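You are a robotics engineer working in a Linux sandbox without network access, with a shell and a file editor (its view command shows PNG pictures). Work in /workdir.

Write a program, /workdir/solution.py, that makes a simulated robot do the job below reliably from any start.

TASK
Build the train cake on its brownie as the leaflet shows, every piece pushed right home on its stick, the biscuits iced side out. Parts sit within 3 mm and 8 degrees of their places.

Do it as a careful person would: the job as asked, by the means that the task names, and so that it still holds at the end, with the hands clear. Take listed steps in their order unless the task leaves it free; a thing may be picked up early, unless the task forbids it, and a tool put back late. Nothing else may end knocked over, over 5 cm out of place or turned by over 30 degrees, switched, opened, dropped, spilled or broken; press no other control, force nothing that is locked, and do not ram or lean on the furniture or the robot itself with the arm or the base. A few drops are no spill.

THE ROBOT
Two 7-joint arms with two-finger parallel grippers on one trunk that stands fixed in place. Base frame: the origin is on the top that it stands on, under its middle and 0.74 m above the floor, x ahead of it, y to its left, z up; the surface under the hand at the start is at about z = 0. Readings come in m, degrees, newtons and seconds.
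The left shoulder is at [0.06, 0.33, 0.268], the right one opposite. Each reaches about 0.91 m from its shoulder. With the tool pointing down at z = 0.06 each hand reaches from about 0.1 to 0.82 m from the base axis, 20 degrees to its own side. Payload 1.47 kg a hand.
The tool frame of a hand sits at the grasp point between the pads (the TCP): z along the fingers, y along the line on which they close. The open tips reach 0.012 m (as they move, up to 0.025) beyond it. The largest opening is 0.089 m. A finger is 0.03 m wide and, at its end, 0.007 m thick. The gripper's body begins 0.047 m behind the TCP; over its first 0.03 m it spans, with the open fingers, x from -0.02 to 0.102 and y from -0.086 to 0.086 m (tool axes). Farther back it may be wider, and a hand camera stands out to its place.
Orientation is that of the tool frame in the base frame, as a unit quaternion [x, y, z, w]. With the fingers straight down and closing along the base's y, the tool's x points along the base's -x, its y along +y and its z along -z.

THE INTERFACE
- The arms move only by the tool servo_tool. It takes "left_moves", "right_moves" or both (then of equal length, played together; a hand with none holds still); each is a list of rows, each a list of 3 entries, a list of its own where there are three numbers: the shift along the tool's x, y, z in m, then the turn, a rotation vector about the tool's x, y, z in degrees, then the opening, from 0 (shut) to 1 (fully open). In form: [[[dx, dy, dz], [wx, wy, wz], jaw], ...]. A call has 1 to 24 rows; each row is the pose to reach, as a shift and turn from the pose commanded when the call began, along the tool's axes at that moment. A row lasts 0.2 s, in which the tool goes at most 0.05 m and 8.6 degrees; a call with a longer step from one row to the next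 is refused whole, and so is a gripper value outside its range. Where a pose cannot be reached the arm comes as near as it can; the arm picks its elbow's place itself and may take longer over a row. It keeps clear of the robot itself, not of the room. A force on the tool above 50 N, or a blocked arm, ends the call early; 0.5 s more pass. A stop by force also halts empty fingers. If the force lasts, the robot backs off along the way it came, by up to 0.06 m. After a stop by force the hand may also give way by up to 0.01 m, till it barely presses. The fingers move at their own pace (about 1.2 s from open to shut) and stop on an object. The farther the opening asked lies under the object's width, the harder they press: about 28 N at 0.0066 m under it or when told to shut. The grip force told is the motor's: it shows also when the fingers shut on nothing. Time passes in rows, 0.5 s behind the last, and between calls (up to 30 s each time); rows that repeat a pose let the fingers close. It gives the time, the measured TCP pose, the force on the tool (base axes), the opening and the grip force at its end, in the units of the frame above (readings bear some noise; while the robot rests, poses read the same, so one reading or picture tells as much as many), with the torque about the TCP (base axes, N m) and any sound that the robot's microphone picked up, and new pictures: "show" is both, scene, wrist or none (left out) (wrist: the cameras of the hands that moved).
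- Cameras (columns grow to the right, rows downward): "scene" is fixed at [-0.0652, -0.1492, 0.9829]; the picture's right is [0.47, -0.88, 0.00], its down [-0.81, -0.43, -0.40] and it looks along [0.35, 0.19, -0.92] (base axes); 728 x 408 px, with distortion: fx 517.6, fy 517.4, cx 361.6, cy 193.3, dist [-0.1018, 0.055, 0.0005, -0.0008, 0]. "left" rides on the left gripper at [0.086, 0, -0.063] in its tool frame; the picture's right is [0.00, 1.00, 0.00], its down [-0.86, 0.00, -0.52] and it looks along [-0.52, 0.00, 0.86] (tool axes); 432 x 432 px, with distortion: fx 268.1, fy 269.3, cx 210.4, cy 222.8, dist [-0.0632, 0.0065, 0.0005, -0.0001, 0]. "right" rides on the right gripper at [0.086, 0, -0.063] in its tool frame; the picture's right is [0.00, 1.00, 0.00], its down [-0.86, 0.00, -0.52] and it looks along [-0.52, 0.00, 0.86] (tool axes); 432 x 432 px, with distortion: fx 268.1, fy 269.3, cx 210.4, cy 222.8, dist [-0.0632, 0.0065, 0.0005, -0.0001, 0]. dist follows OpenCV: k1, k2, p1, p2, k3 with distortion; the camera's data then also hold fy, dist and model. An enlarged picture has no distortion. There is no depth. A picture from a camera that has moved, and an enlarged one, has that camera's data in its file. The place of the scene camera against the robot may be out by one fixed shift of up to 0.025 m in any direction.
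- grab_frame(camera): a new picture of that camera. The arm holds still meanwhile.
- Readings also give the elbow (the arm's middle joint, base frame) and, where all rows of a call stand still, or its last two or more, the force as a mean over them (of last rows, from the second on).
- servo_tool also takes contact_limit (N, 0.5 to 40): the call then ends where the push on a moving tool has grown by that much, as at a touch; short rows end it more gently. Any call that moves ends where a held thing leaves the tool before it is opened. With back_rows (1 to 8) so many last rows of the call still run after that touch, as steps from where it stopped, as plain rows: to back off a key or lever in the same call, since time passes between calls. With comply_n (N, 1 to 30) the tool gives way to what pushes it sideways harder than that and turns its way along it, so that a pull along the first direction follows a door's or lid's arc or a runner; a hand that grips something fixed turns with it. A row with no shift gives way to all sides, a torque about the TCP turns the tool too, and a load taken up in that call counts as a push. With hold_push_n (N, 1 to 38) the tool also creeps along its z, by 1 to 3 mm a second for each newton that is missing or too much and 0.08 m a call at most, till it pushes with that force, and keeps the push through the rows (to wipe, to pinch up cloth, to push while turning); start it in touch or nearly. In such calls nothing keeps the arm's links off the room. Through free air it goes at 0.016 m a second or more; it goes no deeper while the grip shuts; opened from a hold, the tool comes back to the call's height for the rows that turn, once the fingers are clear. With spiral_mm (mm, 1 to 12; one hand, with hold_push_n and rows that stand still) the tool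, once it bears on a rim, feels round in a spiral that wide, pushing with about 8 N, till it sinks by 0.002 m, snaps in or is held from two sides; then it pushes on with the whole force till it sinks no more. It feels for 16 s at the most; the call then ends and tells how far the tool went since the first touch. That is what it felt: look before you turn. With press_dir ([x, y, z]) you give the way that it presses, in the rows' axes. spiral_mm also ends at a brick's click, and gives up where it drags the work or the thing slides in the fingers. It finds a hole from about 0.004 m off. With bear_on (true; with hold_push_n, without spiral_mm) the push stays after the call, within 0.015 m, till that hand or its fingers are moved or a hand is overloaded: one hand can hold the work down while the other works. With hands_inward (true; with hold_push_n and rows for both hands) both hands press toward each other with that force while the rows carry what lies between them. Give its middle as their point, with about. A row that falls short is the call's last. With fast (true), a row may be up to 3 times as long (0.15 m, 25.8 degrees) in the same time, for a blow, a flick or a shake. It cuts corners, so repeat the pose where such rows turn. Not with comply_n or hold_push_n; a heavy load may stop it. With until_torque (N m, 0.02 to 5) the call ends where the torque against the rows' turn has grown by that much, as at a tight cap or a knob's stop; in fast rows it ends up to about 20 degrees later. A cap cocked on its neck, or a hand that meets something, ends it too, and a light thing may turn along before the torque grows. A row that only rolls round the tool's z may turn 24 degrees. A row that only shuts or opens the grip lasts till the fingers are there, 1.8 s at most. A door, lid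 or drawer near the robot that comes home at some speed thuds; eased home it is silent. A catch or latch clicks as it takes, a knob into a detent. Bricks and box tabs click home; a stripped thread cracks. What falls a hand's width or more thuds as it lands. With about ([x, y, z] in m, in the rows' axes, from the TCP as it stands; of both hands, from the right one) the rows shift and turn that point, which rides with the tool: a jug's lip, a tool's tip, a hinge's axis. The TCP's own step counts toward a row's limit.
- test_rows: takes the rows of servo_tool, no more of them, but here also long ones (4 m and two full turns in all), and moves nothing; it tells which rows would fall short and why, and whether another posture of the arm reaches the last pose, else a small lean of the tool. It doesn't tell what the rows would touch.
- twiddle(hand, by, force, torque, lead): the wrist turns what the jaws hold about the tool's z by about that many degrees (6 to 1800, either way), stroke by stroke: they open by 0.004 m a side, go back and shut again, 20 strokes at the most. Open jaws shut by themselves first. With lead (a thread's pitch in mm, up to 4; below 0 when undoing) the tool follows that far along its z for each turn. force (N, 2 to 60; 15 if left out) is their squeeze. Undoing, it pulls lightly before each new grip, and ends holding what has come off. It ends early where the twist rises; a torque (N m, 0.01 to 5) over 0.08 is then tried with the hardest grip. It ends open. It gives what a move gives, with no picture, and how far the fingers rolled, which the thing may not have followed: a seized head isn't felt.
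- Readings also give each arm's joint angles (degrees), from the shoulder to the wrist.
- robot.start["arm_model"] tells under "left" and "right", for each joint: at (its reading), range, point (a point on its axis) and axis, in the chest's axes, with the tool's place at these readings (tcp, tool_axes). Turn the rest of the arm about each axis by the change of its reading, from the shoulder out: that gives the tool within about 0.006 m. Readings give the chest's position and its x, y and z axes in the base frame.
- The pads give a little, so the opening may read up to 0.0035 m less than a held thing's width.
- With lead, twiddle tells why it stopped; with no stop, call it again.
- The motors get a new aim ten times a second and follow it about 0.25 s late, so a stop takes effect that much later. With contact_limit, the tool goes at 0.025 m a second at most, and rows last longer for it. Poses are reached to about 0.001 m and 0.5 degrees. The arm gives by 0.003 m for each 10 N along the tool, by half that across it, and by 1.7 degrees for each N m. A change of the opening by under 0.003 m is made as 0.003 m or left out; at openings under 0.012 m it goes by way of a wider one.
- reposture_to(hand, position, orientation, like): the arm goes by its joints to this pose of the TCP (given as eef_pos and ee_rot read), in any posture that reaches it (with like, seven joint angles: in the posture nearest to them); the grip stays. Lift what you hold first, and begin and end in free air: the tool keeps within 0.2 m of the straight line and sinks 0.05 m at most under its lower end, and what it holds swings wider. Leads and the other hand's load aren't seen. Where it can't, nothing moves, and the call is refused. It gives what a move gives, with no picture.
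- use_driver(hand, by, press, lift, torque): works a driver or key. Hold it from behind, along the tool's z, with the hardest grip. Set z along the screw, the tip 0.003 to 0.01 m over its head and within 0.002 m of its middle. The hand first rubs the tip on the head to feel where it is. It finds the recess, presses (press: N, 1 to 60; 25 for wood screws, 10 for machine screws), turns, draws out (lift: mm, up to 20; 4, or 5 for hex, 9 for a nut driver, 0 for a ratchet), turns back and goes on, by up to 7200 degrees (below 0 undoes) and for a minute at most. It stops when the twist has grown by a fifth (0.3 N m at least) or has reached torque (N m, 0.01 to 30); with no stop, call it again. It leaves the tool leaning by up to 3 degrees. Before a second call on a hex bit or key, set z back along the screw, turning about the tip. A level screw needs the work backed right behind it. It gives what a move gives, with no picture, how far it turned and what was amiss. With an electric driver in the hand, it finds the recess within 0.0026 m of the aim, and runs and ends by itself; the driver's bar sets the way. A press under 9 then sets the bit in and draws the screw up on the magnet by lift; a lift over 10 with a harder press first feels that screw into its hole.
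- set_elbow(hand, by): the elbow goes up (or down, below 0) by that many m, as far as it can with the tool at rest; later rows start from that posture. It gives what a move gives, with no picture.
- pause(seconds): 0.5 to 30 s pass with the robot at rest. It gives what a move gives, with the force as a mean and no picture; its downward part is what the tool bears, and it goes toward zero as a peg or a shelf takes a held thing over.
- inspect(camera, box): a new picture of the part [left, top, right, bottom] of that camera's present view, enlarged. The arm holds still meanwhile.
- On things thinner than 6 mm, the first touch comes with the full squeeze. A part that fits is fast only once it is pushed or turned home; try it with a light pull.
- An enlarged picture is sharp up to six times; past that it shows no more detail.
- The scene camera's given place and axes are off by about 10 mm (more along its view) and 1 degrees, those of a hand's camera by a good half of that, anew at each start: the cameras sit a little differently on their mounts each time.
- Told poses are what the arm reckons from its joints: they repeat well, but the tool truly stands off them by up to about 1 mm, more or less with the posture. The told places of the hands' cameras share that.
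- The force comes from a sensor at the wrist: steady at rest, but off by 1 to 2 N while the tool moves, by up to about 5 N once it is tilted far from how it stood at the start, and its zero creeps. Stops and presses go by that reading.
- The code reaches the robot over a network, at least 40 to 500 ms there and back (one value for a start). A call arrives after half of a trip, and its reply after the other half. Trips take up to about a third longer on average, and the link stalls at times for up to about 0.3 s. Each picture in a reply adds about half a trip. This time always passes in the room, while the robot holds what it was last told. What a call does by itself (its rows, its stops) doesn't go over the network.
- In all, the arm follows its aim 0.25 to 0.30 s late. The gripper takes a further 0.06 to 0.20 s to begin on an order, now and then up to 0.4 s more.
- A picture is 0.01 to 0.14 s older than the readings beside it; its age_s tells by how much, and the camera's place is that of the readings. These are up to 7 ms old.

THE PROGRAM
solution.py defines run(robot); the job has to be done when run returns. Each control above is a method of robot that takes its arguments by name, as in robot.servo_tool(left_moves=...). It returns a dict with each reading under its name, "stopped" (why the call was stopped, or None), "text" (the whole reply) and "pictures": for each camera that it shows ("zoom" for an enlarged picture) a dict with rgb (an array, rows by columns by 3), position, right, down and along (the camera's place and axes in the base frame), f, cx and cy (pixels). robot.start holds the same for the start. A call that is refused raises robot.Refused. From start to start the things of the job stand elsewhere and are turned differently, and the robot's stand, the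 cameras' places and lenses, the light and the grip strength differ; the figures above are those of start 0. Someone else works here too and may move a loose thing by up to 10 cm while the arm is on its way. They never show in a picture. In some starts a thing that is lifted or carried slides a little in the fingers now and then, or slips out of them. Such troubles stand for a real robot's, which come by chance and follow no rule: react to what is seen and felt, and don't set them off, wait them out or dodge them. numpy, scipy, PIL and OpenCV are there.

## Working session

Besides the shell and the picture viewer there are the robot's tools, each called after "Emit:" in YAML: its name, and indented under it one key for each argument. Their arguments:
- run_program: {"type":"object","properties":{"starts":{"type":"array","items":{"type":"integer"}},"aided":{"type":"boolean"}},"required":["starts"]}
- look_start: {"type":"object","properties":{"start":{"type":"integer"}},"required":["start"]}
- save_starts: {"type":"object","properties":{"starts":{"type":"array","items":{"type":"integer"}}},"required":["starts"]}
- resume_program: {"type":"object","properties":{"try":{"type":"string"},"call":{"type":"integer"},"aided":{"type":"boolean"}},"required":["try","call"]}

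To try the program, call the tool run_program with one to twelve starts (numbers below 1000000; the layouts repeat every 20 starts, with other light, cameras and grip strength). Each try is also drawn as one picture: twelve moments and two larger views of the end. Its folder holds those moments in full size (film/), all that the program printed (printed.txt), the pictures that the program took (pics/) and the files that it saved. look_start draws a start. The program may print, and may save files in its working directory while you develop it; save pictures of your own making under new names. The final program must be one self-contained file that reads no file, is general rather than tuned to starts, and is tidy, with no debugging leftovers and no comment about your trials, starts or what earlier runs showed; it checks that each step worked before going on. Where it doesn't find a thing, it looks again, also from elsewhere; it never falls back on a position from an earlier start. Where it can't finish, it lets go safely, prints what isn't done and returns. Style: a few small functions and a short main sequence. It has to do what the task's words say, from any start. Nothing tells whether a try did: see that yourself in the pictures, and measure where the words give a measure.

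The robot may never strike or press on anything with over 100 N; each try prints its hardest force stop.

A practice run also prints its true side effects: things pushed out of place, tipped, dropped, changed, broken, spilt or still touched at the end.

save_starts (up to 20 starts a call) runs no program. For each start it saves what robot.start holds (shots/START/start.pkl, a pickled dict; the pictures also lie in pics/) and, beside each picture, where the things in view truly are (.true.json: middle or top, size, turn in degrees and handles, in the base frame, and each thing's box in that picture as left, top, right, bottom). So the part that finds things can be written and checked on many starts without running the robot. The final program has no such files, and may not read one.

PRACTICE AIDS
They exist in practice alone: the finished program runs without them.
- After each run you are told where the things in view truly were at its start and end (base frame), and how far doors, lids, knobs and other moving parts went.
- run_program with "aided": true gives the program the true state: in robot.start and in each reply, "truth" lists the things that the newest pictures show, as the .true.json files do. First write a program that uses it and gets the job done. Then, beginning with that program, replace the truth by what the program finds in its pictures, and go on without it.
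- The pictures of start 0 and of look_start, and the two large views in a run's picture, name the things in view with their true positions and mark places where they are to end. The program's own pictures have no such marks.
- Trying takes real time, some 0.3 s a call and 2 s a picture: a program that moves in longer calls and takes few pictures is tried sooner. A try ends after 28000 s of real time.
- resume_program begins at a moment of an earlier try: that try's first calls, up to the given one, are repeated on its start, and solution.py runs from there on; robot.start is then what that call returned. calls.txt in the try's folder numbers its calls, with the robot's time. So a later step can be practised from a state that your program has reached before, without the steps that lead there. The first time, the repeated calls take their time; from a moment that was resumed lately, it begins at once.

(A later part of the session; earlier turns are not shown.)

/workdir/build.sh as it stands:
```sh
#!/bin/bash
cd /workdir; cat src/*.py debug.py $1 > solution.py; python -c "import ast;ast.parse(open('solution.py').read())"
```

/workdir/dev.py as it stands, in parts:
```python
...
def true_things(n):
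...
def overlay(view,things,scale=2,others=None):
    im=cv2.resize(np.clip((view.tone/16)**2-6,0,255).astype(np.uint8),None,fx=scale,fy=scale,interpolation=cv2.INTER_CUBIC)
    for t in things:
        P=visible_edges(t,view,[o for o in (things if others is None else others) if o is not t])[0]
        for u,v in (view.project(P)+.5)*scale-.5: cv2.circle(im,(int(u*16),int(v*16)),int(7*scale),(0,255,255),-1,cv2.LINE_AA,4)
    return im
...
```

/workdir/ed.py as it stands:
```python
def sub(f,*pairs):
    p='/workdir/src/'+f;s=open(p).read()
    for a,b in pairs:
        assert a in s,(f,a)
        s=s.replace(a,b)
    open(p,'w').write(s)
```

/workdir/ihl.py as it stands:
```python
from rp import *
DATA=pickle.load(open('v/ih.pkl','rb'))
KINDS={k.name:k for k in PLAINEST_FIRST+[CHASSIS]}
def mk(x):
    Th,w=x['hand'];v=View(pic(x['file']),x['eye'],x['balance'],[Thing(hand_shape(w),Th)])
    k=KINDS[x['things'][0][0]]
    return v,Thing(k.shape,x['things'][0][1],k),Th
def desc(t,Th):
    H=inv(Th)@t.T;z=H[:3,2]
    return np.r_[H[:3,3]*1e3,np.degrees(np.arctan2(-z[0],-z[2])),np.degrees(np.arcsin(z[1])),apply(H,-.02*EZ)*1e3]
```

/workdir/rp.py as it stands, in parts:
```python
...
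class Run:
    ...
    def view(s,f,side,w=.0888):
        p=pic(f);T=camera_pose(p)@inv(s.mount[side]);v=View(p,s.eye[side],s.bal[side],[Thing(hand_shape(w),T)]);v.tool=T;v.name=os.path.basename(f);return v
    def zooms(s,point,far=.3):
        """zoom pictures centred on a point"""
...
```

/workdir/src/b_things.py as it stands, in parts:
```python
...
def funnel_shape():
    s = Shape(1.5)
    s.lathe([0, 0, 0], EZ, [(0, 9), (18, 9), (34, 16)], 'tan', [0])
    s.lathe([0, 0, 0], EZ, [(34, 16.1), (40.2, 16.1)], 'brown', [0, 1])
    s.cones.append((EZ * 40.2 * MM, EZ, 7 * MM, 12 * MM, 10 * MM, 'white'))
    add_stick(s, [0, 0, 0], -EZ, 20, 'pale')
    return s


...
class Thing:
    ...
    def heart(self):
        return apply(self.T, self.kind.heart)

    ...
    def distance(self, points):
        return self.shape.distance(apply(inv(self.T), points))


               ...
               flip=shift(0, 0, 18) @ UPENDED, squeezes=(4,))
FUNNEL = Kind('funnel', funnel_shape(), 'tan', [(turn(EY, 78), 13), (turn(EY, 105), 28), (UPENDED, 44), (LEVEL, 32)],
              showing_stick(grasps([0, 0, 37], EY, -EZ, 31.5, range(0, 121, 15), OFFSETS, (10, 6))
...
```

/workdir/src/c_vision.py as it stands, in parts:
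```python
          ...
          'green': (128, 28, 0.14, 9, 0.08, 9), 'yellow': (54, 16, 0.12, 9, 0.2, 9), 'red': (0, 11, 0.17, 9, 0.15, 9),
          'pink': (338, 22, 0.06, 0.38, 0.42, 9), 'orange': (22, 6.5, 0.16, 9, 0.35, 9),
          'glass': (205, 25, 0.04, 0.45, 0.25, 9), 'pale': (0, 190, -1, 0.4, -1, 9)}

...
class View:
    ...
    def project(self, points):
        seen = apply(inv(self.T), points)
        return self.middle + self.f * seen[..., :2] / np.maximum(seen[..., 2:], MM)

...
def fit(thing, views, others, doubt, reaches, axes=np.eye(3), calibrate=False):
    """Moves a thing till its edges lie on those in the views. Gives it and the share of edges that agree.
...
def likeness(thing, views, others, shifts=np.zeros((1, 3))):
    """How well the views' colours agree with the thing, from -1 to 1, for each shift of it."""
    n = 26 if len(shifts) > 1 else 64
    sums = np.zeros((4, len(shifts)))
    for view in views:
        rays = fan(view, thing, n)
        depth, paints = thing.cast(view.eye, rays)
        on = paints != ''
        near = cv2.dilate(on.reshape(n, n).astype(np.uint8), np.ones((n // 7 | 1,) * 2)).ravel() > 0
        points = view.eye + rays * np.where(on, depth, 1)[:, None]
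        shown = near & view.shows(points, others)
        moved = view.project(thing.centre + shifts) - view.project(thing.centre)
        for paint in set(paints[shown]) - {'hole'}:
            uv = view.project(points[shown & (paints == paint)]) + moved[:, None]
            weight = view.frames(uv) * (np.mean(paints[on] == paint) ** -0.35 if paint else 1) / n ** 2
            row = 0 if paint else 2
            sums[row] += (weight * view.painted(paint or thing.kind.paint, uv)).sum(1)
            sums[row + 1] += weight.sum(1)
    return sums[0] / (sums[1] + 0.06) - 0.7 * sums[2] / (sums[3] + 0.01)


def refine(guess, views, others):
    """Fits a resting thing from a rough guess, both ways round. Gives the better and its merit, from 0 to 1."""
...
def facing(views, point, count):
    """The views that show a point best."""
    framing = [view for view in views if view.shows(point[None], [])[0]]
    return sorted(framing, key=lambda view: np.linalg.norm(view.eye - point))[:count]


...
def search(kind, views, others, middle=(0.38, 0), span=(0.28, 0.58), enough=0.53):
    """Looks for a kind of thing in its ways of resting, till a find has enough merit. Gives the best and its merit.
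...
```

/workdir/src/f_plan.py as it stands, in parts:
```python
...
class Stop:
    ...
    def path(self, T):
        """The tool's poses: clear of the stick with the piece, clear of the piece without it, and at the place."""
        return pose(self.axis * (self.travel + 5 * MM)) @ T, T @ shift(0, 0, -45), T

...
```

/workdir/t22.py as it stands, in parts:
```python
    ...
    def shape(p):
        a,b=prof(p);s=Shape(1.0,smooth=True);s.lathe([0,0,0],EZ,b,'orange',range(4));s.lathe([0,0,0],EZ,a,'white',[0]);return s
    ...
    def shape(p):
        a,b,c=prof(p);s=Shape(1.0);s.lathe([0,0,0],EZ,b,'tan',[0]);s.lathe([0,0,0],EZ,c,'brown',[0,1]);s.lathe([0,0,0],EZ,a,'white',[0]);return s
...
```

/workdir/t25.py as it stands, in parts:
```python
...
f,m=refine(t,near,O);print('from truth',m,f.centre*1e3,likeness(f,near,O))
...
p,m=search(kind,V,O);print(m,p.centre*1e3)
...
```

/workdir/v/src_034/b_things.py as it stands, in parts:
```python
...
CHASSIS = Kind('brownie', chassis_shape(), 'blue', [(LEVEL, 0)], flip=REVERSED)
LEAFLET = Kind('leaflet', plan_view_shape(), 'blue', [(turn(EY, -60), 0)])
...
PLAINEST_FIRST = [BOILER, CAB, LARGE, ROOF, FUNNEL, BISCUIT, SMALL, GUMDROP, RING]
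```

```bash
cd /workdir && cat t18.py t23.py t25.py debug.py dg.py; ls runs | tail -60
```

```text
"""replays the survey's search on a run's pictures"""
from rp import *
for run in sys.argv[1:]:
    r=Run(run);TT=true_things(r.n);t0=time.time()
    fs=[f for f in r.files if 'zoom' not in f and 'scene' not in f][2:20]
    V=[r.view(f,'left' if 'left' in f else 'right') for f in fs]
    O=[t for t in TT if t.kind in (CHASSIS,LEAFLET)]+[Thing(stand_shape(),LEVEL)];out=[]
    for kind in sorted([s.kind for s in STEPS],key=PLAINEST_FIRST.index):
        p,m=search(kind,V,O)
        if p is None: out.append(kind.name+' NONE');continue
        d=min(np.linalg.norm(t.centre-p.centre) for t in TT+[p.at(shift(0,0,999))] if t.kind is kind)*1e3
        out.append('%s %.2f%s'%(kind.name[:5],m,' OFF%.0f'%d if d>11 else ''))
        if kind is LARGE:
            b,q=find_board(p,V,O+[p]);O+=[b]*int(q>.25);out.append('b %.2f'%q)
        O.append(p)
    print(run,'%.0fs'%(time.time()-t0),'; '.join(out),flush=True)
"""replay in-hand sequences with the present estimator"""
from ihl import *
import functools
@functools.lru_cache
def dumps(run): return pickle.load(open(f'runs/{run}/dumps.pkl','rb'))
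def others_of(x):
    D=dumps(x['run'])
    for n in (x['n']+1,x['n']-1,x['n']-2,x['n']-3):
        if n in D and D[n]['others']:
            o=[Thing(KINDS[k].shape,T,KINDS[k]) for k,T in D[n]['others']+D[n]['things'] if k in KINDS and k!=x['things'][0][0]]
            return o
    return []
class FakeArm:
    gripping=True
    def get(s,n): return s.opening if n=='opening' else 0
    def look(s,p): return s.view
class FakeScene:
    def others(s): return s.o
LOG=[]
def note(*a): LOG.append(a)
dump=lambda *a:None
import dev;dev.note=note;dev.dump=dump
arm,scene,last=FakeArm(),FakeScene(),None;ims=[]
which=sys.argv[1];show_=[int(a) for a in sys.argv[2:]]
for i,x in enumerate(DATA):
    if not x['things'][0][0].startswith(which): continue
    v,t,Th=mk(x);arm.view,arm.T,arm.opening,scene.o=v,Th,x['hand'][1],others_of(x)
    if (x['run'],x['seq'])!=last:
        last=x['run'],x['seq'];d=np.array(re.findall(r'-?\d+\.\d',x['line'].split('d<')[1])[:6],float)
        H=inv(Th)@t.T;arm.held=pose(H[:3,3]-d[:3]*MM,Rotation.from_rotvec(-np.radians(d[3:])).as_matrix()@H[:3,:3])
        arm.load=t.at(Th@arm.held);arm.width=.023 if which=='gum' else .0315 if arm.opening>.025 else .018
        print('--',x['run'],' '*10,np.round(desc(arm.load,Th),1)[[0,1,2,3,5,6,7]])
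    try: sight_load(scene,arm)
    except Trouble as e: print(i,e);continue
    print('%3d %.2f %2d'%(i,LOG[-1][1],LOG[-1][2]),'old',x['line'].split('hand')[1].split()[0],'%4.0f'%desc(t,Th)[3],np.round(desc(arm.load,Th),1)[[0,1,2,3,5,6,7]],'F' if 'felt' in x['prev'] else '')
    if i in show_:
        im=overlay(v,[arm.load],others=scene.o)[...,::-1];im=cv2.resize(im,(500,500));cv2.putText(im,str(i),(5,25),0,.8,(0,0,255),2);ims.append(im)
if ims:
    while len(ims)%3: ims.append(ims[0]*0)
    cv2.imwrite('v/m.jpg',np.vstack([np.hstack(ims[i:i+3]) for i in range(0,len(ims),3)]))
from rp import *
run=sys.argv[1];kind={k.name:k for k in PLAINEST_FIRST}[sys.argv[2]]
r=Run(run);TT=true_things(r.n)
fs=[f for f in r.files if 'zoom' not in f and 'scene' not in f][2:20]
V=[r.view(f,'left' if 'left' in f else 'right') for f in fs]
t=[t for t in TT if t.kind is kind][0];O=[o for o in TT if o is not t]
near=facing(V,t.centre,8);print(t.centre*1e3,len(near))
f,m=refine(t,near,O);print('from truth',m,f.centre*1e3,likeness(f,near,O))
for rest in kind.rests:
    S=seeds(kind,rest,V,O,(0.38,0),(.28,.58));print(np.round(S[:,:2]*1e3).astype(int).tolist())
p,m=search(kind,V,O);print(m,p.centre*1e3)
ims=[]
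for v in near[:6]:
    im=overlay(v,[f],3,O);u=(v.project(t.centre)*3).astype(int);im=cv2.copyMakeBorder(im,200,200,200,200,0)[u[1]:u[1]+400,u[0]:u[0]+400];ims.append(im[...,::-1])
cv2.imwrite('v/m.jpg',np.hstack(ims))


# ---------------------------------------------------------------- development only
import time as _time, pickle as _pickle
_D = {}
_N = [0]; _T0 = _time.time(); _LOG = open('log.txt', 'w')


def _fmt(x, previous):
    if isinstance(x, Thing):
        if isinstance(previous, Thing):
            return 'd' + _fmt(pose((previous.T - x.T)[:3, 3], previous.T[:3, :3] @ inv(x.T[:3, :3])), None)
        return '@' + _fmt(x.centre * 1e3, None)
    if isinstance(x, np.ndarray) and x.shape == (4, 4):
        if x[2, 2] < -0.2:
            return '<%s az %.0f lean %.0f to %.0f>' % (_fmt(x[:3, 3] * 1e3, None), np.degrees(np.arctan2(x[1, 0], x[0, 0])), np.degrees(np.arccos(min(1, -x[2, 2]))), np.degrees(np.arctan2(-x[1, 2], -x[0, 2])))
        return '<%s %s>' % (_fmt(x[:3, 3] * 1e3, None), _fmt(np.degrees(rotvec(x[:3, :3])), None))
    if isinstance(x, (np.ndarray, list)) and np.ndim(x): return '[' + ' '.join('%.1f' % v for v in x) + ']'
    if isinstance(x, (float, np.floating, np.ndarray)): return '%.2f' % x
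    return str(x)


def note(*items, level=1):
    print('%4.0f' % (_time.time() - _T0), *[_fmt(x, p) for x, p in zip(items, (None,) + items)], file=_LOG, flush=True)


def dump(view, things, others=()):
    im = np.clip((view.tone / 16) ** 2 - 6, 0, 255).astype(np.uint8).copy()
    for t in things:
        for u, v in view.project(visible_edges(t, view, others)[0]):
            cv2.circle(im, (int(u * 16), int(v * 16)), 12, (0, 255, 255), -1, cv2.LINE_AA, 4)
    _N[0] += 1
    tag = lambda t: (t.kind.name if t.kind else None, t.T)
    _D[_N[0]] = dict(told=view.told, T=view.T, f=view.f, hand=(view.hand[0].T, view.hand[0].shape.boxes[0][0][1] * 2), load=[tag(t) for t in view.hand[1:]], things=[tag(t) for t in things], others=[tag(t) for t in others], eye=inv(view.told) @ view.T, balance=view.balance)
    _pickle.dump(_D, open('dumps.pkl', 'wb'))
    cv2.imwrite('d%03d.jpg' % _N[0], im[..., ::-1]); print('     (d%03d)' % _N[0], file=_LOG)
cv2.setNumThreads(1)
try:
    import threadpoolctl; threadpoolctl.threadpool_limits(1)
except Exception as _e:
    import os as _os; print('threads', _os.environ.get('OMP_NUM_THREADS'), _os.environ.get('OPENBLAS_NUM_THREADS'), file=_LOG)

_init = View.__init__
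def _init2(self, picture, eye, balance, hand):
    _init(self, picture, eye, balance, hand); self.balance = balance
View.__init__ = _init2

_run = run
def run(robot):
    try:
        _run(robot)
    except Exception:
        import traceback; print(traceback.format_exc(), file=_LOG, flush=True); print('CRASH, see log')
import sys,glob,re
for f in sorted(glob.glob(f'runs/{sys.argv[1]}_start*/log.txt'),key=lambda f:int(re.search(r'start(\d+)',f)[1])):
    L=open(f).read().split('\n');step='';out=[];last=None;cnt=0
    for l in L:
        t=l[5:].strip()
        if t.startswith('====='): step=' '.join(t.split()[1:-2])
        w=t.split()
        bad=t.startswith(('TROUBLE','search','neighbour','refused','touched','no plan'))
        if t.startswith('found') and float(re.search(r'(\d\.\d+)',t)[1])<.47: bad=True
        if t.startswith('calibrated') and float(w[2])<.65: bad=True
        if t.startswith('seated'):
            q=float(re.search(r'(\d\.\d+)',t)[1]);z=float(re.search(r'<\[([^\]]*)\]',t)[1].split()[2])
            bad=q<.42 or abs(z)>1.45
        if t.startswith('in hand'):
            m=re.search(r'd<\[([^\]]*)\] \[([^\]]*)\]',t);bad=float(w[2])<.55 or max(abs(float(x)) for x in m[1].split())>2.6 or max(abs(float(x)) for x in m[2].split())>6
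        if t.startswith('recheck'): bad=float(re.search(r'(\d\.\d+)',t)[1])<.47
        if t.startswith(('confirm','base')): bad=float(re.search(r'(\d\.\d+)',t)[1])<.45
        if t.startswith('felt to'): bad=float(w[2])>1.6 and float(w[2])!=14
        if bad:
            key=(step,t[:14])
            if key==last: cnt+=1;continue
            if cnt: out[-1]+=' x%d'%(cnt+1)
            last=key;cnt=0;out.append('  %s|%s| %s'%(l[:4],step[:12],t[:105]))
    print(f[5:-8],L[-2][:4],len(out));print('\n'.join(out[:int(sys.argv[2]) if len(sys.argv)>2 else 12]))
018_start21
018_start22
018_start23
018_start24
018_start25
018_start26
018_start27
018_start28
018_start29
019_start0
020_start0
021_start0
022_start0
023_start0
024_start1
024_start10
024_start2
024_start3
024_start4
024_start5
024_start6
024_start7
024_start8
024_start9
025_start11
025_start12
025_start13
025_start14
025_start15
025_start16
025_start17
025_start18
025_start19
025_start45
025_start46
025_start49
026_start45
026_start8
027_start8
028_start8
029_start8
030_start1
030_start10
030_start3
030_start8
031_start8
032_start8
033_start8
034_start31
034_start32
034_start33
034_start34
034_start35
034_start36
034_start37
034_start38
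034_start39
034_start46
034_start48
034_start49
```

```bash
cd /workdir && export OMP_NUM_THREADS=1 OPENBLAS_NUM_THREADS=1 && cat ed.py dev.py rp.py && python - <<'E'
from ed import sub
sub('b_things.py',("[(0, 9), (18, 9), (34, 16)], 'tan', [0])","[(0, 9), (18, 9), (34, 16)], 'wafer', [0])"),("funnel_shape(), 'tan',","funnel_shape(), 'wafer',"))
sub('c_vision.py',("'orange': (22, 6.5, 0.16, 9, 0.35, 9),\n          'glass'","'orange': (23.5, 6.5, 0.16, 9, 0.35, 9),\n          'wafer': (34, 6, 0.2, 9, 0.07, 9), 'glass'"),("[:8]]]","[:12]]]"))
E
(python t18.py 025_start15 024_start7 024_start5 025_start14 025_start17 024_start8 024_start1 024_start2 024_start3 > v/a.txt 2>&1 &) ; python t18.py 024_start4 024_start6 024_start9 024_start10 025_start11 025_start12 025_start13 025_start16 025_start18 > v/b.txt 2>&1; sleep 20; cat v/a.txt v/b.txt
```

```text
def sub(f,*pairs):
    p='/workdir/src/'+f;s=open(p).read()
    for a,b in pairs:
        assert a in s,(f,a)
        s=s.replace(a,b)
    open(p,'w').write(s)
import pickle,json,glob,time,sys
from mont import mont
exec(''.join(open(f).read() for f in sorted(glob.glob('/workdir/src/*.py'))))
note=lambda *a,**k:None
np.set_printoptions(precision=2,suppress=True,linewidth=200)
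def truth(n):
    out={}
    for f in glob.glob(f'/workdir/shots/{n%20}/pics/*.true.json'):
        for t in json.load(open(f))['things']: out[(t['name'],tuple(t['centre']))]=t
    return list(out.values())
def true_things(n):
    out=[]
    for t in truth(n):
        c,Y,nm=np.array(t['centre']),turn(EZ,t['yaw']-90),t['name']
        P=pose(c)@Y
        if 'chassis' in nm: out.append(Thing(CHASSIS.shape,P@shift(0,0,-69),CHASSIS))
        for key,k in(('large',LARGE),('small',SMALL),('ring',RING),('chocolate biscuit',BISCUIT)):
            if nm.startswith(key): out.append(Thing(k.shape,P@turn(EY,90),k))
        if 'boiler' in nm: out.append(Thing(BOILER.shape,P@shift(-8,0,-.5),BOILER))
        if 'cab' in nm: out.append(Thing(CAB.shape,P@shift(0,0,-34),CAB))
        if 'roof' in nm: out.append(Thing(ROOF.shape,P@shift(0,0,-11),ROOF))
        if 'gum' in nm: out.append(Thing(GUMDROP.shape,P@turn(EY,-t['tilt']),GUMDROP))
        if 'funnel' in nm: out.append(Thing(FUNNEL.shape,P@turn(EY,t['tilt'])@shift(0,0,-10),FUNNEL))
        if 'board' in nm: out.append(Thing(board_shape(1 if 'first' in nm else -1),P@turn(EZ,180)@shift(0,0,-16)))
        if 'leaflet' in nm: out.append(Thing(leaflet_shape(),P@turn(EZ,180)@shift(-96.5,0,-133)@turn(EY,-60),LEAFLET))
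    return out
def overlay(view,things,scale=2,others=None):
    im=cv2.resize(np.clip((view.tone/16)**2-6,0,255).astype(np.uint8),None,fx=scale,fy=scale,interpolation=cv2.INTER_CUBIC)
    for t in things:
        P=visible_edges(t,view,[o for o in (things if others is None else others) if o is not t])[0]
        for u,v in (view.project(P)+.5)*scale-.5: cv2.circle(im,(int(u*16),int(v*16)),int(7*scale),(0,255,255),-1,cv2.LINE_AA,4)
    return im
def show(name,T): print(name,T[:3,3]*1e3,Rotation.from_matrix(T[:3,:3]).as_euler('xyz',degrees=True))
def load(n):
    return pickle.load(open(sorted(glob.glob(f'/workdir/runs/01[678]_start{n}/shots.pkl'))[-1],'rb'))
def calibrated(n):
    import os
    f=f'/workdir/v/cal{n}.pkl';S=load(n);C=[t for t in true_things(n) if t.kind is CHASSIS][0]
    eyes=pickle.load(open(f,'rb')) if os.path.exists(f) else {}
    out={}
    for side in('left','right'):
        ss=[s for s in S if s['hand']==side];bal=white_balance(ss[0]['pic'])
        mk=lambda s,e:View(s['pic'],e,bal,[Thing(hand_shape(s['w']),s['T'])])
        if side not in eyes:
            V=[mk(s,np.eye(4)) for s in ss[:5]]
            c,q=fit(C,V,[],(20,20,2,.5,.5,10),(10,8,8,6,5,4,3,2,1.5,1,.7),calibrate=True)
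            eyes[side]=inv(V[0].told)@V[0].T;print(n,side,'q %.2f'%q,'dC',(c.T-C.T)[:3,3]*1e3,'eye',eyes[side][:3,3]*1e3,np.degrees(rotvec(eyes[side][:3,:3])),bal)
        out[side]=[mk(s,eyes[side]) for s in ss]
    pickle.dump(eyes,open(f,'wb'));return out
"""views from a run's pics folder"""
from dev import *
import os,re
def pic(f):
    d=json.load(open(f[:-4]+'.json'));d['rgb']=cv2.imread(f)[...,::-1].copy();return d
class Run:
    def __init__(s,run):
        s.dir=f'/workdir/runs/{run}';s.n=int(run.split('start')[1]);s.files=sorted(glob.glob(s.dir+'/pics/*.png'),key=lambda f:int(os.path.basename(f).split('_')[0]))
        st=pickle.load(open(f'/workdir/shots/{s.n%20}/start.pkl','rb'))
        class R: start=st
        s.mount={k:Arm(R,k).mount for k in('left','right')}
        f=s.dir+'/eyes.pkl'
        if os.path.exists(f): s.eye,s.bal=pickle.load(open(f,'rb'));return
        s.eye,s.bal={},{};C=[t for t in true_things(s.n) if t.kind is CHASSIS][0]
        for side in s.mount:
            fs=[x for x in s.files if x.endswith(side+'.png')][1:6];s.bal[side]=white_balance(pic(fs[0]));s.eye[side]=np.eye(4)
            V=[s.view(x,side) for x in fs]
            c,q=fit(C,V,[],(20,20,2,.5,.5,10),(10,8,8,6,5,4,3,2,1.5,1,.7),calibrate=True);s.eye[side]=inv(V[0].told)@V[0].T;print(side,q,s.eye[side][:3,3]*1e3)
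        pickle.dump((s.eye,s.bal),open(f,'wb'))
    def view(s,f,side,w=.0888):
        p=pic(f);T=camera_pose(p)@inv(s.mount[side]);v=View(p,s.eye[side],s.bal[side],[Thing(hand_shape(w),T)]);v.tool=T;v.name=os.path.basename(f);return v
    def zooms(s,point,far=.3):
        """zoom pictures centred on a point"""
        out=[]
        for f in s.files:
            if 'zoom' in f:
                p=json.load(open(f[:-4]+'.json'));x=apply(inv(camera_pose(p)),point)
                if 0<x[2]<far and np.hypot(p['cx']+p['f']*x[0]/x[2]-216,p['cy']+p['f']*x[1]/x[2]-216)<70 and p['f']/x[2]>4500: out.append(f)
        return out
025_start15 38s boile 0.73; cab 0.68; large 0.60; b 0.45; large 0.57; b 0.50; roof 0.71; funne 0.67; choco 0.68; small 0.61; small 0.60; gumdr 0.72; ring  0.57; ring  0.53
024_start7 47s boile 0.64; cab 0.60; large 0.60; b 0.41; large 0.57; b 0.46; roof 0.68; funne 0.44; choco 0.62; small 0.60; small 0.58; gumdr 0.60; ring  0.51; ring  0.50
024_start5 52s boile 0.68; cab 0.61; large 0.63; b 0.47; large 0.53; b 0.42; roof 0.67; funne 0.71; choco 0.60; small 0.59; small 0.52; gumdr 0.73; ring  0.46; ring  0.42
025_start14 35s boile 0.63; cab 0.62; large 0.59; b 0.46; large 0.59; b 0.47; roof 0.64; funne 0.67; choco 0.66; small 0.57; small 0.54; gumdr 0.74; ring  0.56; ring  0.53
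025_start17 40s boile 0.71; cab 0.62; large 0.66; b 0.44; large 0.62; b 0.47; roof 0.68; funne 0.66; choco 0.61; small 0.65; small 0.57; gumdr 0.69; ring  0.56 OFF658; ring  0.55
024_start8 43s boile 0.68; cab 0.64; large 0.57; b 0.47; large 0.57; b 0.45; roof 0.68; funne 0.62; choco 0.58; small 0.54; small 0.54; gumdr 0.56 OFF251; ring  0.56 OFF640; ring  0.54
024_start1 44s boile 0.73; cab 0.66; large 0.63; b 0.51; large 0.60; b 0.44; roof 0.64; funne 0.72; choco 0.58; small 0.60; small 0.55; gumdr 0.66; ring  0.56; ring  0.54
024_start2 46s boile 0.70; cab 0.64; large 0.59; b 0.44; large 0.59; b 0.50; roof 0.72; funne 0.68; choco 0.65; small 0.57; small 0.56; gumdr 0.68; ring  0.57; ring  0.50
024_start3 63s boile 0.58; cab 0.58; large 0.58; b 0.42; large 0.56; b 0.42; roof 0.72; funne 0.64; choco 0.60; small 0.50; small 0.50; gumdr 0.60; ring  0.52; ring  0.49
024_start4 40s boile 0.63; cab 0.63; large 0.59; b 0.39; large 0.58; b 0.40; roof 0.61; funne 0.67; choco 0.57; small 0.54; small 0.54; gumdr 0.60; ring  0.54 OFF636; ring  0.49
024_start6 38s boile 0.70; cab 0.70; large 0.61; b 0.47; large 0.59; b 0.45; roof 0.67; funne 0.68; choco 0.68; small 0.61; small 0.59; gumdr 0.61 OFF12; ring  0.57; ring  0.54
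024_start9 46s boile 0.60; cab 0.62; large 0.57; b 0.47; large 0.56; b 0.39; roof 0.65; funne 0.66; choco 0.64; small 0.54; small 0.47; gumdr 0.60; ring  0.54; ring  0.53
024_start10 35s boile 0.75; cab 0.62; large 0.66; b 0.47; large 0.61; b 0.45; roof 0.65; funne 0.68; choco 0.60; small 0.62; small 0.61; gumdr 0.56 OFF13; ring  0.55; ring  0.54
025_start11 40s boile 0.77; cab 0.61; large 0.58; b 0.53; large 0.58; b 0.44; roof 0.67; funne 0.69; choco 0.63; small 0.58; small 0.57; gumdr 0.63; ring  0.56; ring  0.55
025_start12 45s boile 0.71; cab 0.66; large 0.64 OFF493; b 0.50; large 0.62; b 0.49; roof 0.70; funne 0.70 OFF1037; choco 0.64; small 0.62; small 0.62 OFF323; gumdr 0.58 OFF12; ring  0.58 OFF653; ring  0.55
025_start13 60s boile 0.65; cab 0.57; large 0.59; b 0.47; large 0.57; b 0.49; roof 0.70; funne 0.68; choco 0.60; small 0.55; small 0.52; gumdr 0.63; ring  0.60; ring  0.46
025_start16 49s boile 0.78; cab 0.66; large 0.63; b 0.48; large 0.62; b 0.50; roof 0.77; funne 0.77; choco 0.69; small 0.58; small 0.58; gumdr 0.72; ring  0.61 OFF637; ring  0.58
025_start18 54s boile 0.79; cab 0.67; large 0.63; b 0.56; large 0.63; b 0.48; roof 0.77; funne 0.77; choco 0.65; small 0.62; small 0.60; gumdr 0.64; ring  0.60; ring  0.53
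```

```bash
cd /workdir && export OMP_NUM_THREADS=1 OPENBLAS_NUM_THREADS=1 && python t25.py 024_start8 gumdrop; cp v/m.jpg v/m1.jpg; grep found runs/024_start8/log.txt; python t25.py 024_start7 funnel; python -c "
import cv2,numpy as np
a=cv2.imread('v/m1.jpg');b=cv2.imread('v/m.jpg');w=min(a.shape[1],b.shape[1]);cv2.imwrite('v/m.jpg',cv2.resize(np.vstack([a[:,:w],b[:,:w]]),None,fx=.7,fy=.7))"
```

```text
[ 351.  -415.    32.1] 7
from truth 0.5466901101780363 [ 352.58 -415.23   32.94] [0.5]
[[354, -455], [272, -490], [458, -240], [630, 377], [462, -179], [100, 523], [656, -433], [561, -166], [247, -554], [100, 579], [505, -214]]
[[354, -416], [363, -313], [341, 252], [328, -321], [208, -373], [190, 226], [268, -446], [100, 459], [346, -132], [238, -132], [264, -37], [100, 571]]
[[354, -459], [272, -490], [634, 381], [458, -244], [462, -184], [173, 260], [505, -218], [100, 527], [247, -558], [565, -171], [656, -433], [195, -429]]
0.5551223388435713 [ 456.15 -187.93   20.51]
 131 found large wheel 0.57 @[202.5 -318.9 43.6]
 157 found large wheel 0.56 @[180.4 160.4 44.5]
 170 found boiler 0.66 @[310.8 65.5 32.1]
 180 found cab 0.64 @[303.4 -228.6 41.7]
 206 found roof 0.68 @[347.5 -333.9 19.6]
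 217 found funnel 0.58 @[294.3 214.0 19.1]
 241 found chocolate biscuit 0.58 @[271.8 -404.6 40.0]
 263 found small wheel 0.54 @[208.4 -234.1 37.4]
 285 found small wheel 0.54 @[185.9 75.7 38.7]
 315 found gumdrop 0.48 @[351.8 -414.7 33.5]
 325 found ring sweet 0.56 @[175.2 240.5 35.8]
 333 found ring sweet 0.53 @[197.1 -398.6 34.9]
[469.  454.   29.9] 4
from truth 0.4508094410347864 [469.43 455.    26.68] [0.47]
[[471, 452], [213, 351], [226, -196], [207, 257], [226, -115], [396, 426], [408, -297], [421, 55]]
[[471, 452], [220, 345], [226, -196], [220, 257], [232, -115], [396, 426], [402, -240], [427, 62], [389, 376], [565, -96]]
[[471, 452], [220, 351], [226, -196], [220, 257], [232, -115], [402, -240], [396, 426], [389, 376], [427, 62], [565, -96]]
[[251, 225], [251, 294], [465, 420], [264, -89], [264, -159], [396, 370], [157, 577], [238, 577], [402, -234], [370, 213], [540, -14], [521, -52]]
0.4439867822860574 [469.41 454.96  27.35]
```

View /workdir/v/m.jpg

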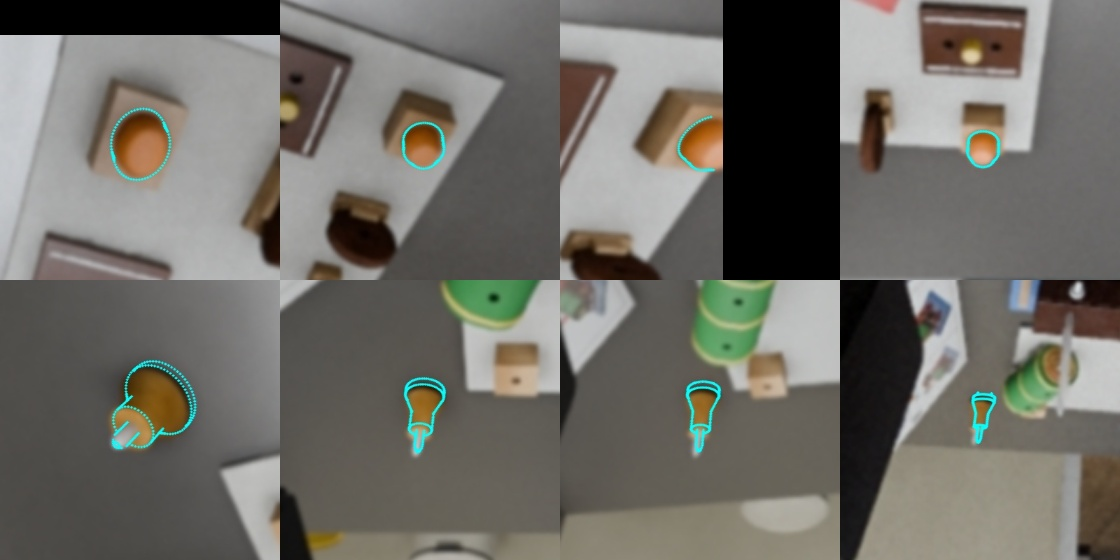

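```bash
cd /workdir && export OMP_NUM_THREADS=1 OPENBLAS_NUM_THREADS=1 && cat > t27.py <<'E'
from rp import *
run=sys.argv[1];kind={k.name:k for k in PLAINEST_FIRST}[sys.argv[2]]
r=Run(run);TT=true_things(r.n)
fs=[f for f in r.files if 'zoom' not in f and 'scene' not in f][2:20]
V=[r.view(f,'left' if 'left' in f else 'right') for f in fs]
O=[o for o in TT if o.kind is not kind]
p,m=search(kind,V,O);print(m,p.centre*1e3,p.T)
ims=[];near=facing(V,p.centre,8);print(len(near),likeness(p,near,O),fit(p,near,O,(1,1,1,1,1,1),[.7])[1],[o.distance(p.heart[None]) for o in O if o.kind is LEAFLET])
for v in near[:5]:
    im=overlay(v,[p],3,O);u=(v.project(p.centre)*3).astype(int);im=cv2.copyMakeBorder(im,200,200,200,200,0)[u[1]:u[1]+400,u[0]:u[0]+400];ims.append(im[...,::-1])
cv2.imwrite('v/m.jpg',cv2.resize(np.hstack(ims),None,fx=.7,fy=.7))
E
python t27.py 024_start8 gumdrop
```

```text
0.5551223388435713 [ 456.15 -187.93   20.51] [[-0.08  0.26  0.96  0.46]
 [ 0.02  0.97 -0.26 -0.19]
 [-1.    0.   -0.09  0.02]
 [ 0.    0.    0.    1.  ]]
8 [0.74] 0.45454545454545453 [array([0.01])]
```

View /workdir/v/m.jpg

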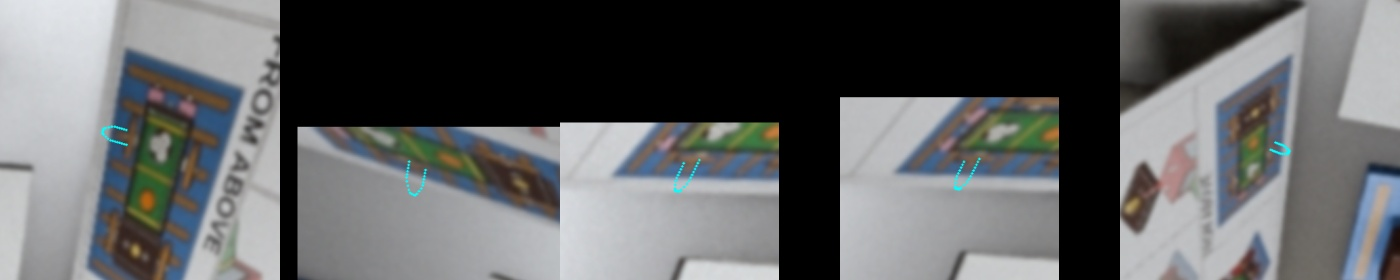

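```bash
cd /workdir && export OMP_NUM_THREADS=1 OPENBLAS_NUM_THREADS=1 && python - <<'E'
from ed import sub
sub('c_vision.py',("set(paints[shown]) - {'hole'}:","set(paints[shown]) - {'hole', 'pale'}:"))
E
(python t18.py 025_start15 024_start7 024_start5 025_start14 025_start17 024_start8 024_start1 024_start2 024_start3 025_start45 > v/a.txt 2>&1 &) ; python t18.py 024_start4 024_start6 024_start9 024_start10 025_start11 025_start12 025_start13 025_start16 025_start18 025_start19 > v/b.txt 2>&1; sleep 30; cat v/a.txt v/b.txt | sed -E 's/^(\S+ \S+) .*(funne[^;]*);.*(gumdr[^;]*);.*/\1 \2 \3/'
```

```text
025_start15 43s funne 0.66 gumdr 0.72
024_start7 55s funne 0.42 gumdr 0.60
024_start5 56s funne 0.70 gumdr 0.63
025_start14 38s funne 0.66 gumdr 0.72
025_start17 47s funne 0.65 gumdr 0.67
024_start8 43s funne 0.61 gumdr 0.56
024_start1 41s funne 0.71 gumdr 0.66
024_start2 44s funne 0.67 gumdr 0.68
024_start3 50s funne 0.63 gumdr 0.60
025_start45 63s funne 0.69 gumdr 0.68
024_start4 51s funne 0.66 gumdr 0.60
024_start6 44s funne 0.68 gumdr 0.60 OFF13
024_start9 50s funne 0.65 gumdr 0.60
024_start10 43s funne 0.67 gumdr 0.56 OFF13
025_start11 43s funne 0.69 gumdr 0.63
025_start12 40s funne 0.70 OFF1037 gumdr 0.58 OFF12
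025_start13 47s funne 0.67 gumdr 0.63
025_start16 45s funne 0.76 gumdr 0.72
025_start18 44s funne 0.76 gumdr 0.64
025_start19 47s funne 0.69 gumdr 0.65
```

```bash
cd /workdir && export OMP_NUM_THREADS=1 OPENBLAS_NUM_THREADS=1 && grep -i funnel runs/024_start7/log.txt | head; cat > t28.py <<'E'
from rp import *
run=sys.argv[1];kind={k.name:k for k in PLAINEST_FIRST}[sys.argv[2]]
r=Run(run);TT=true_things(r.n)
t=[t for t in TT if t.kind is kind][0];O=[o for o in TT if o is not t and o.kind in (None,LEAFLET,CHASSIS)]
fs=r.zooms(t.centre);print([os.path.basename(f) for f in fs])
side=sys.argv[3]
V=[r.view(f,side) for f in fs[:2]]
f,m=refine(t,V,O);print(m,f.centre*1e3,likeness(f,V,O),fit(f,V,O,(1,1,1,1,1,1),[.7])[1])
cv2.imwrite('v/m.jpg',np.hstack([overlay(v,[f],1.5,O)[...,::-1] for v in V]))
E
python t28.py 024_start7 funnel left
```

```text
 402 found funnel 0.48 @[469.5 454.4 31.4]
 459   neighbour funnel 0.31 @[465.1 449.9 29.8] d<[-4.3 -4.4 -1.6] [-0.3 0.8 -0.2]>
 477   recheck funnel 0.80 @[469.4 455.2 30.9] d<[-0.1 0.6 -0.5] [1.1 -0.1 0.0]>
1409   neighbour funnel 0.00 @[474.1 456.4 30.6] d<[5.6 0.1 -0.4] [6.6 5.4 2.4]>
1431   recheck funnel 0.79 @[469.3 455.0 31.0] d<[-0.2 -0.2 0.2] [-0.0 -0.2 0.0]>
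1592   neighbour funnel 0.23 @[473.0 453.0 30.7] d<[3.7 -2.7 -0.3] [3.9 -0.3 0.3]>
1614   recheck funnel 0.81 @[469.3 455.0 31.1] d<[0.0 0.0 0.0] [0.0 0.0 0.0]>
1887   neighbour funnel 0.23 @[474.0 458.3 30.7] d<[4.7 2.5 -0.4] [4.0 -0.4 0.4]>
1912   recheck funnel 0.81 @[469.5 454.9 30.9] d<[0.3 -0.2 -0.1] [-0.1 0.1 -0.0]>
2037 ===== funnel 1311.70 1371.90
[]
0.0 [469.  454.   29.9] [0.] 0.0Traceback (most recent call last):
  File "/workdir/t28.py", line 9, in <module>
    cv2.imwrite('v/m.jpg',np.hstack([overlay(v,[f],1.5,O)[...,::-1] for v in V]))
                          ~~~~~~~~~^^^^^^^^^^^^^^^^^^^^^^^^^^^^^^^^^^^^^^^^^^^^^
    return _nx.concatenate(arrs, 1, dtype=dtype, casting=casting)
           ~~~~~~~~~~~~~~~^^^^^^^^^^^^^^^^^^^^^^^^^^^^^^^^^^^^^^^
ValueError: need at least one array to concatenate
```

View /workdir/v/m.jpg

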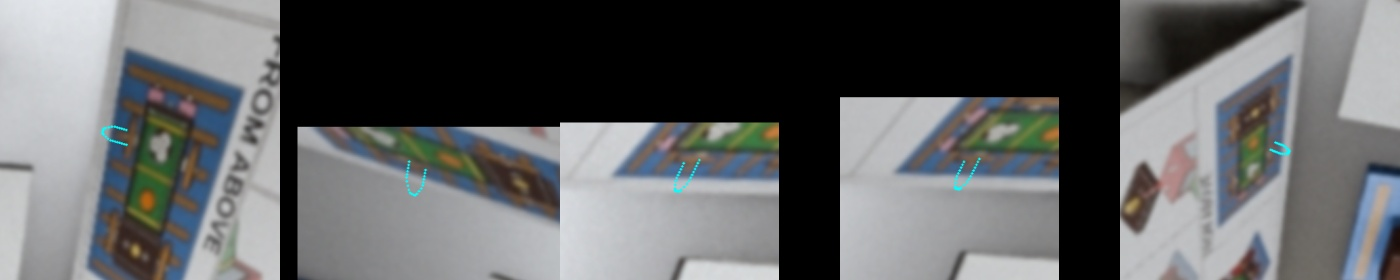

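```bash
cd /workdir && export OMP_NUM_THREADS=1 OPENBLAS_NUM_THREADS=1 && (python t23.py fun > v/a.txt 2>&1 & python t23.py gum > v/b.txt 2>&1; wait); for f in v/a.txt v/b.txt; do awk '$1 ~ /^[0-9]+$/ {print $2}' $f | sort -n | tr '\n' ' '; echo; grep -v '^--' $f | grep -v old; done; python t24.py funnel | tail -20; python t24.py dome | tail -20
```

```text
0.86 0.86 0.86 0.86 0.87 0.87 0.87 0.87 0.87 0.88 0.88 0.88 0.88 0.88 0.88 0.89 0.89 0.89 0.89 0.89 0.90 0.90 0.90 0.90 0.90 0.91 0.91 0.91 0.91 0.91 0.91 0.91 0.92 0.93 0.93 0.93 0.93 0.93 0.94 0.94 0.94 0.94 0.94 0.94 0.95 0.95 0.97 
the the the the the the the the the the the 0.61 0.72 0.77 0.81 0.81 0.82 0.83 0.84 0.84 0.84 0.85 0.86 0.86 0.87 0.87 0.87 0.87 0.89 0.89 0.90 0.90 0.90 0.90 0.91 0.91 0.91 0.91 0.92 0.92 0.92 0.92 0.92 0.93 0.93 0.93 0.93 0.93 0.93 0.93 0.94 0.94 0.94 0.94 0.94 0.94 0.94 0.95 0.95 0.95 0.95 0.95 0.95 0.95 0.95 0.95 0.95 0.95 0.95 0.96 0.96 0.96 0.96 0.96 0.96 0.96 0.96 0.97 0.97 0.97 0.97 0.97 0.97 0.97 0.98 0.98 0.98 0.98 0.98 0.98 0.98 0.98 0.98 0.98 0.98 0.98 0.98 0.98 0.99 0.99 0.99 0.99 0.99 0.99 0.99 0.99 0.99 0.99 0.99 1.00 1.00 1.00 1.00 1.00 
20 the stick of the gumdrop is not to be seen
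21 the stick of the gumdrop is not to be seen
22 the stick of the gumdrop is not to be seen
66 the stick of the gumdrop is not to be seen
67 the stick of the gumdrop is not to be seen
68 the stick of the gumdrop is not to be seen
69 the stick of the gumdrop is not to be seen
70 the stick of the gumdrop is not to be seen
157 the stick of the gumdrop is not to be seen
159 the stick of the gumdrop is not to be seen
160 the stick of the gumdrop is not to be seen
026_start45 98 old  0.91 1 <[-0.3 0.5 -0.4 1 | new 0.92 1 [-0.4  0.5 -0.1] tilt 4 way 0.00 like 0.26 base [25.5  0.2 80.3]
034_start31 133 old  0.86 1 <[-0.2 -0.3 0.0 1 | new 0.87 1 [-0.4 -0.3  0.3] tilt 2 way 0.00 like 0.58 base [25.7 -0.9 83.5]
034_start32 108 old  0.93 1 <[-0.3 0.6 -0.2 1 | new 0.94 1 [-0.3  0.6  0.1] tilt 2 way 0.00 like 0.59 base [25.3  0.7 79.6]
034_start33 103 old  0.87 1 <[-0.2 -0.6 -0.4 1 | new 0.88 1 [-0.2 -0.6 -0.1] tilt 2 way 0.00 like 0.61 base [24.1 -0.4 82.4]
034_start35 102 old  0.89 1 <[-0.2 -0.6 0.1 1 | new 0.90 1 [-0.2 -0.6  0.5] tilt 3 way 0.00 like 0.59 base [27.1  1.4 81.1]
034_start36 110 old  0.87 1 <[-0.2 -0.1 -0.3 1 | new 0.87 1 [-0.2 -0.1  0. ] tilt 0 way 0.00 like 0.58 base [24.6  0.2 82.1]
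034_start37 111 old  0.90 1 <[0.0 -0.1 0.2 1 | new 0.90 1 [ 0.  -0.1  0.5] tilt 3 way 0.00 like 0.65 base [26.2  1.3 80.5]
034_start38 99 old  0.94 1 <[-0.1 0.6 -0.1 1 | new 0.94 1 [-0.2  0.6  0.2] tilt 2 way 0.00 like 0.71 base [25.  -0.5 79.4]
034_start39 123 old  0.96 1 <[-0.7 -0.3 -0.2 1 | new 0.96 1 [-0.6 -0.4  0.2] tilt 2 way 0.00 like 0.61 base [25.   0.9 81.3]
034_start46 107 old  0.90 1 <[-0.1 -1.0 0.1 1 | new 0.93 1 [-0.1 -1.   0.4] tilt 3 way 0.00 like 0.60 base [26.2  0.7 81.1]
034_start48 129 old  0.74 5 <[0.0 -0.8 3.5 1 | new 0.77 5 [-0.1 -0.8  3.5] tilt 2 way 0.92 like 0.52 base [25.6 -0.2 78.7]
034_start48 131 old  0.64 5 <[0.6 -1.0 4.5 2 | new 0.59 5 [ 0.6 -1.1  3.2] tilt 2 way 0.97 like 0.54 base [24.5 -0.5 79.2]
034_start48 134 old  0.73 5 <[0.1 -0.7 4.2 1 | new 0.83 5 [-0.2 -0.8  2.9] tilt 1 way 0.92 like 0.55 base [25.  -0.3 78.6]
034_start48 136 old  0.62 5 <[1.4 -1.0 4.0 2 | new 0.55 5 [ 1.3 -1.1  2.9] tilt 4 way 0.98 like 0.53 base [24.7 -0.7 79.1]
034_start48 139 old  0.72 5 <[-0.0 -0.1 3.2 1 | new 0.77 5 [ 0.  -0.3  2. ] tilt 1 way 0.92 like 0.55 base [25.7 -0.6 78.2]
034_start48 141 old  0.65 5 <[2.0 -0.7 4.2 2 | new 0.63 5 [ 1.6 -0.9  2.9] tilt 5 way 0.98 like 0.53 base [24.6 -0.7 79.1]
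034_start48 144 old  0.64 5 <[-0.0 -0.1 2.6 1 | new 0.76 5 [ 0.1 -0.4  1.8] tilt 1 way 0.92 like 0.54 base [25.6 -0.5 78.6]
034_start48 146 old  0.66 5 <[2.5 -0.6 4.9 2 | new 0.61 5 [ 2.2 -0.8  3.6] tilt 7 way 0.98 like 0.54 base [24.5 -0.6 79.2]
034_start49 106 old  0.85 2 <[-0.3 0.3 7.1 1 | new 0.68 5 [0.1 0.4 6.9] tilt 2 way 0.93 like 0.33 base [23.3 -0.2 81.5]
034_start49 108 old  0.50 5 <[-1.5 1.0 3.1 2 | new 0.55 5 [-1.6  0.8  2.2] tilt 5 way 0.44 like 0.47 base [24.5 -0.7 81.6]
034_start49 111 old  0.82 2 <[-0.0 0.6 4.7 1 | new 0.75 5 [-0.   0.8  4.5] tilt 1 way 0.90 like 0.19 base [24.3 -0.5 81.9]
034_start49 113 old  0.47 5 <[-2.5 1.5 3.4 2 | new 0.48 5 [-2.4  1.5  3. ] tilt 8 way 0.44 like 0.50 base [24.6 -0.6 81.5]
034_start49 116 old  0.77 2 <[0.1 1.9 4.2 1 | new 0.73 5 [0.2 1.8 4.3] tilt 6 way 0.89 like 0.18 base [24.5 -0.4 82.1]
034_start49 118 old  0.49 5 <[-1.8 1.9 3.0 2 | new 0.50 5 [-1.8  2.1  2.3] tilt 8 way 0.46 like 0.47 base [24.3 -0.3 81.7]
034_start49 121 old  0.73 5 <[0.2 2.1 3.6 1 | new 0.69 5 [0.3 2.1 3.8] tilt 7 way 0.88 like 0.18 base [24.2 -0.4 82.1]
034_start49 123 old  0.49 5 <[-1.2 3.0 3.1 2 | new 0.52 5 [-1.1  3.3  2.2] tilt 6 way 0.44 like 0.48 base [24.6 -0.4 81.8]
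034_start49 126 old  0.40 5 <[-0.0 0.1 12.1 1 | new 0.38 5 [ 0.   0.1 11.5] tilt 1 way -0.94 like 0.09 base [24.1 -0.3 82.2]
034_start49 128 old  0.31 5 <[-0.5 1.7 -1.0 2 | new 0.24 5 [-0.   0.5 -5.1] tilt 2 way 0.59 like 0.03 base [24.4 -0.4 81.7]
034_start49 138 old  0.00 5 <[0.0 0.0 -0.0 1 | new 0.00 5 [ 0.  0. -0.] tilt 0 way -0.01 like 0.00 base [24.5 -0.3 82. ]
034_start49 140 old  0.21 5 <[-0.1 0.3 12.3 2 | new 0.19 5 [-0.   0.2 12. ] tilt 1 way -0.63 like -0.00 base [24.2 -0.2 81.7]
```

```bash
cd /workdir && ./build.sh && python -m py_compile solution.py && (python -m pyflakes solution.py 2>&1 | head) ; rm -rf v/src_035; cp -r src v/src_035
```

```text
python3.13: No module named pyflakes
```

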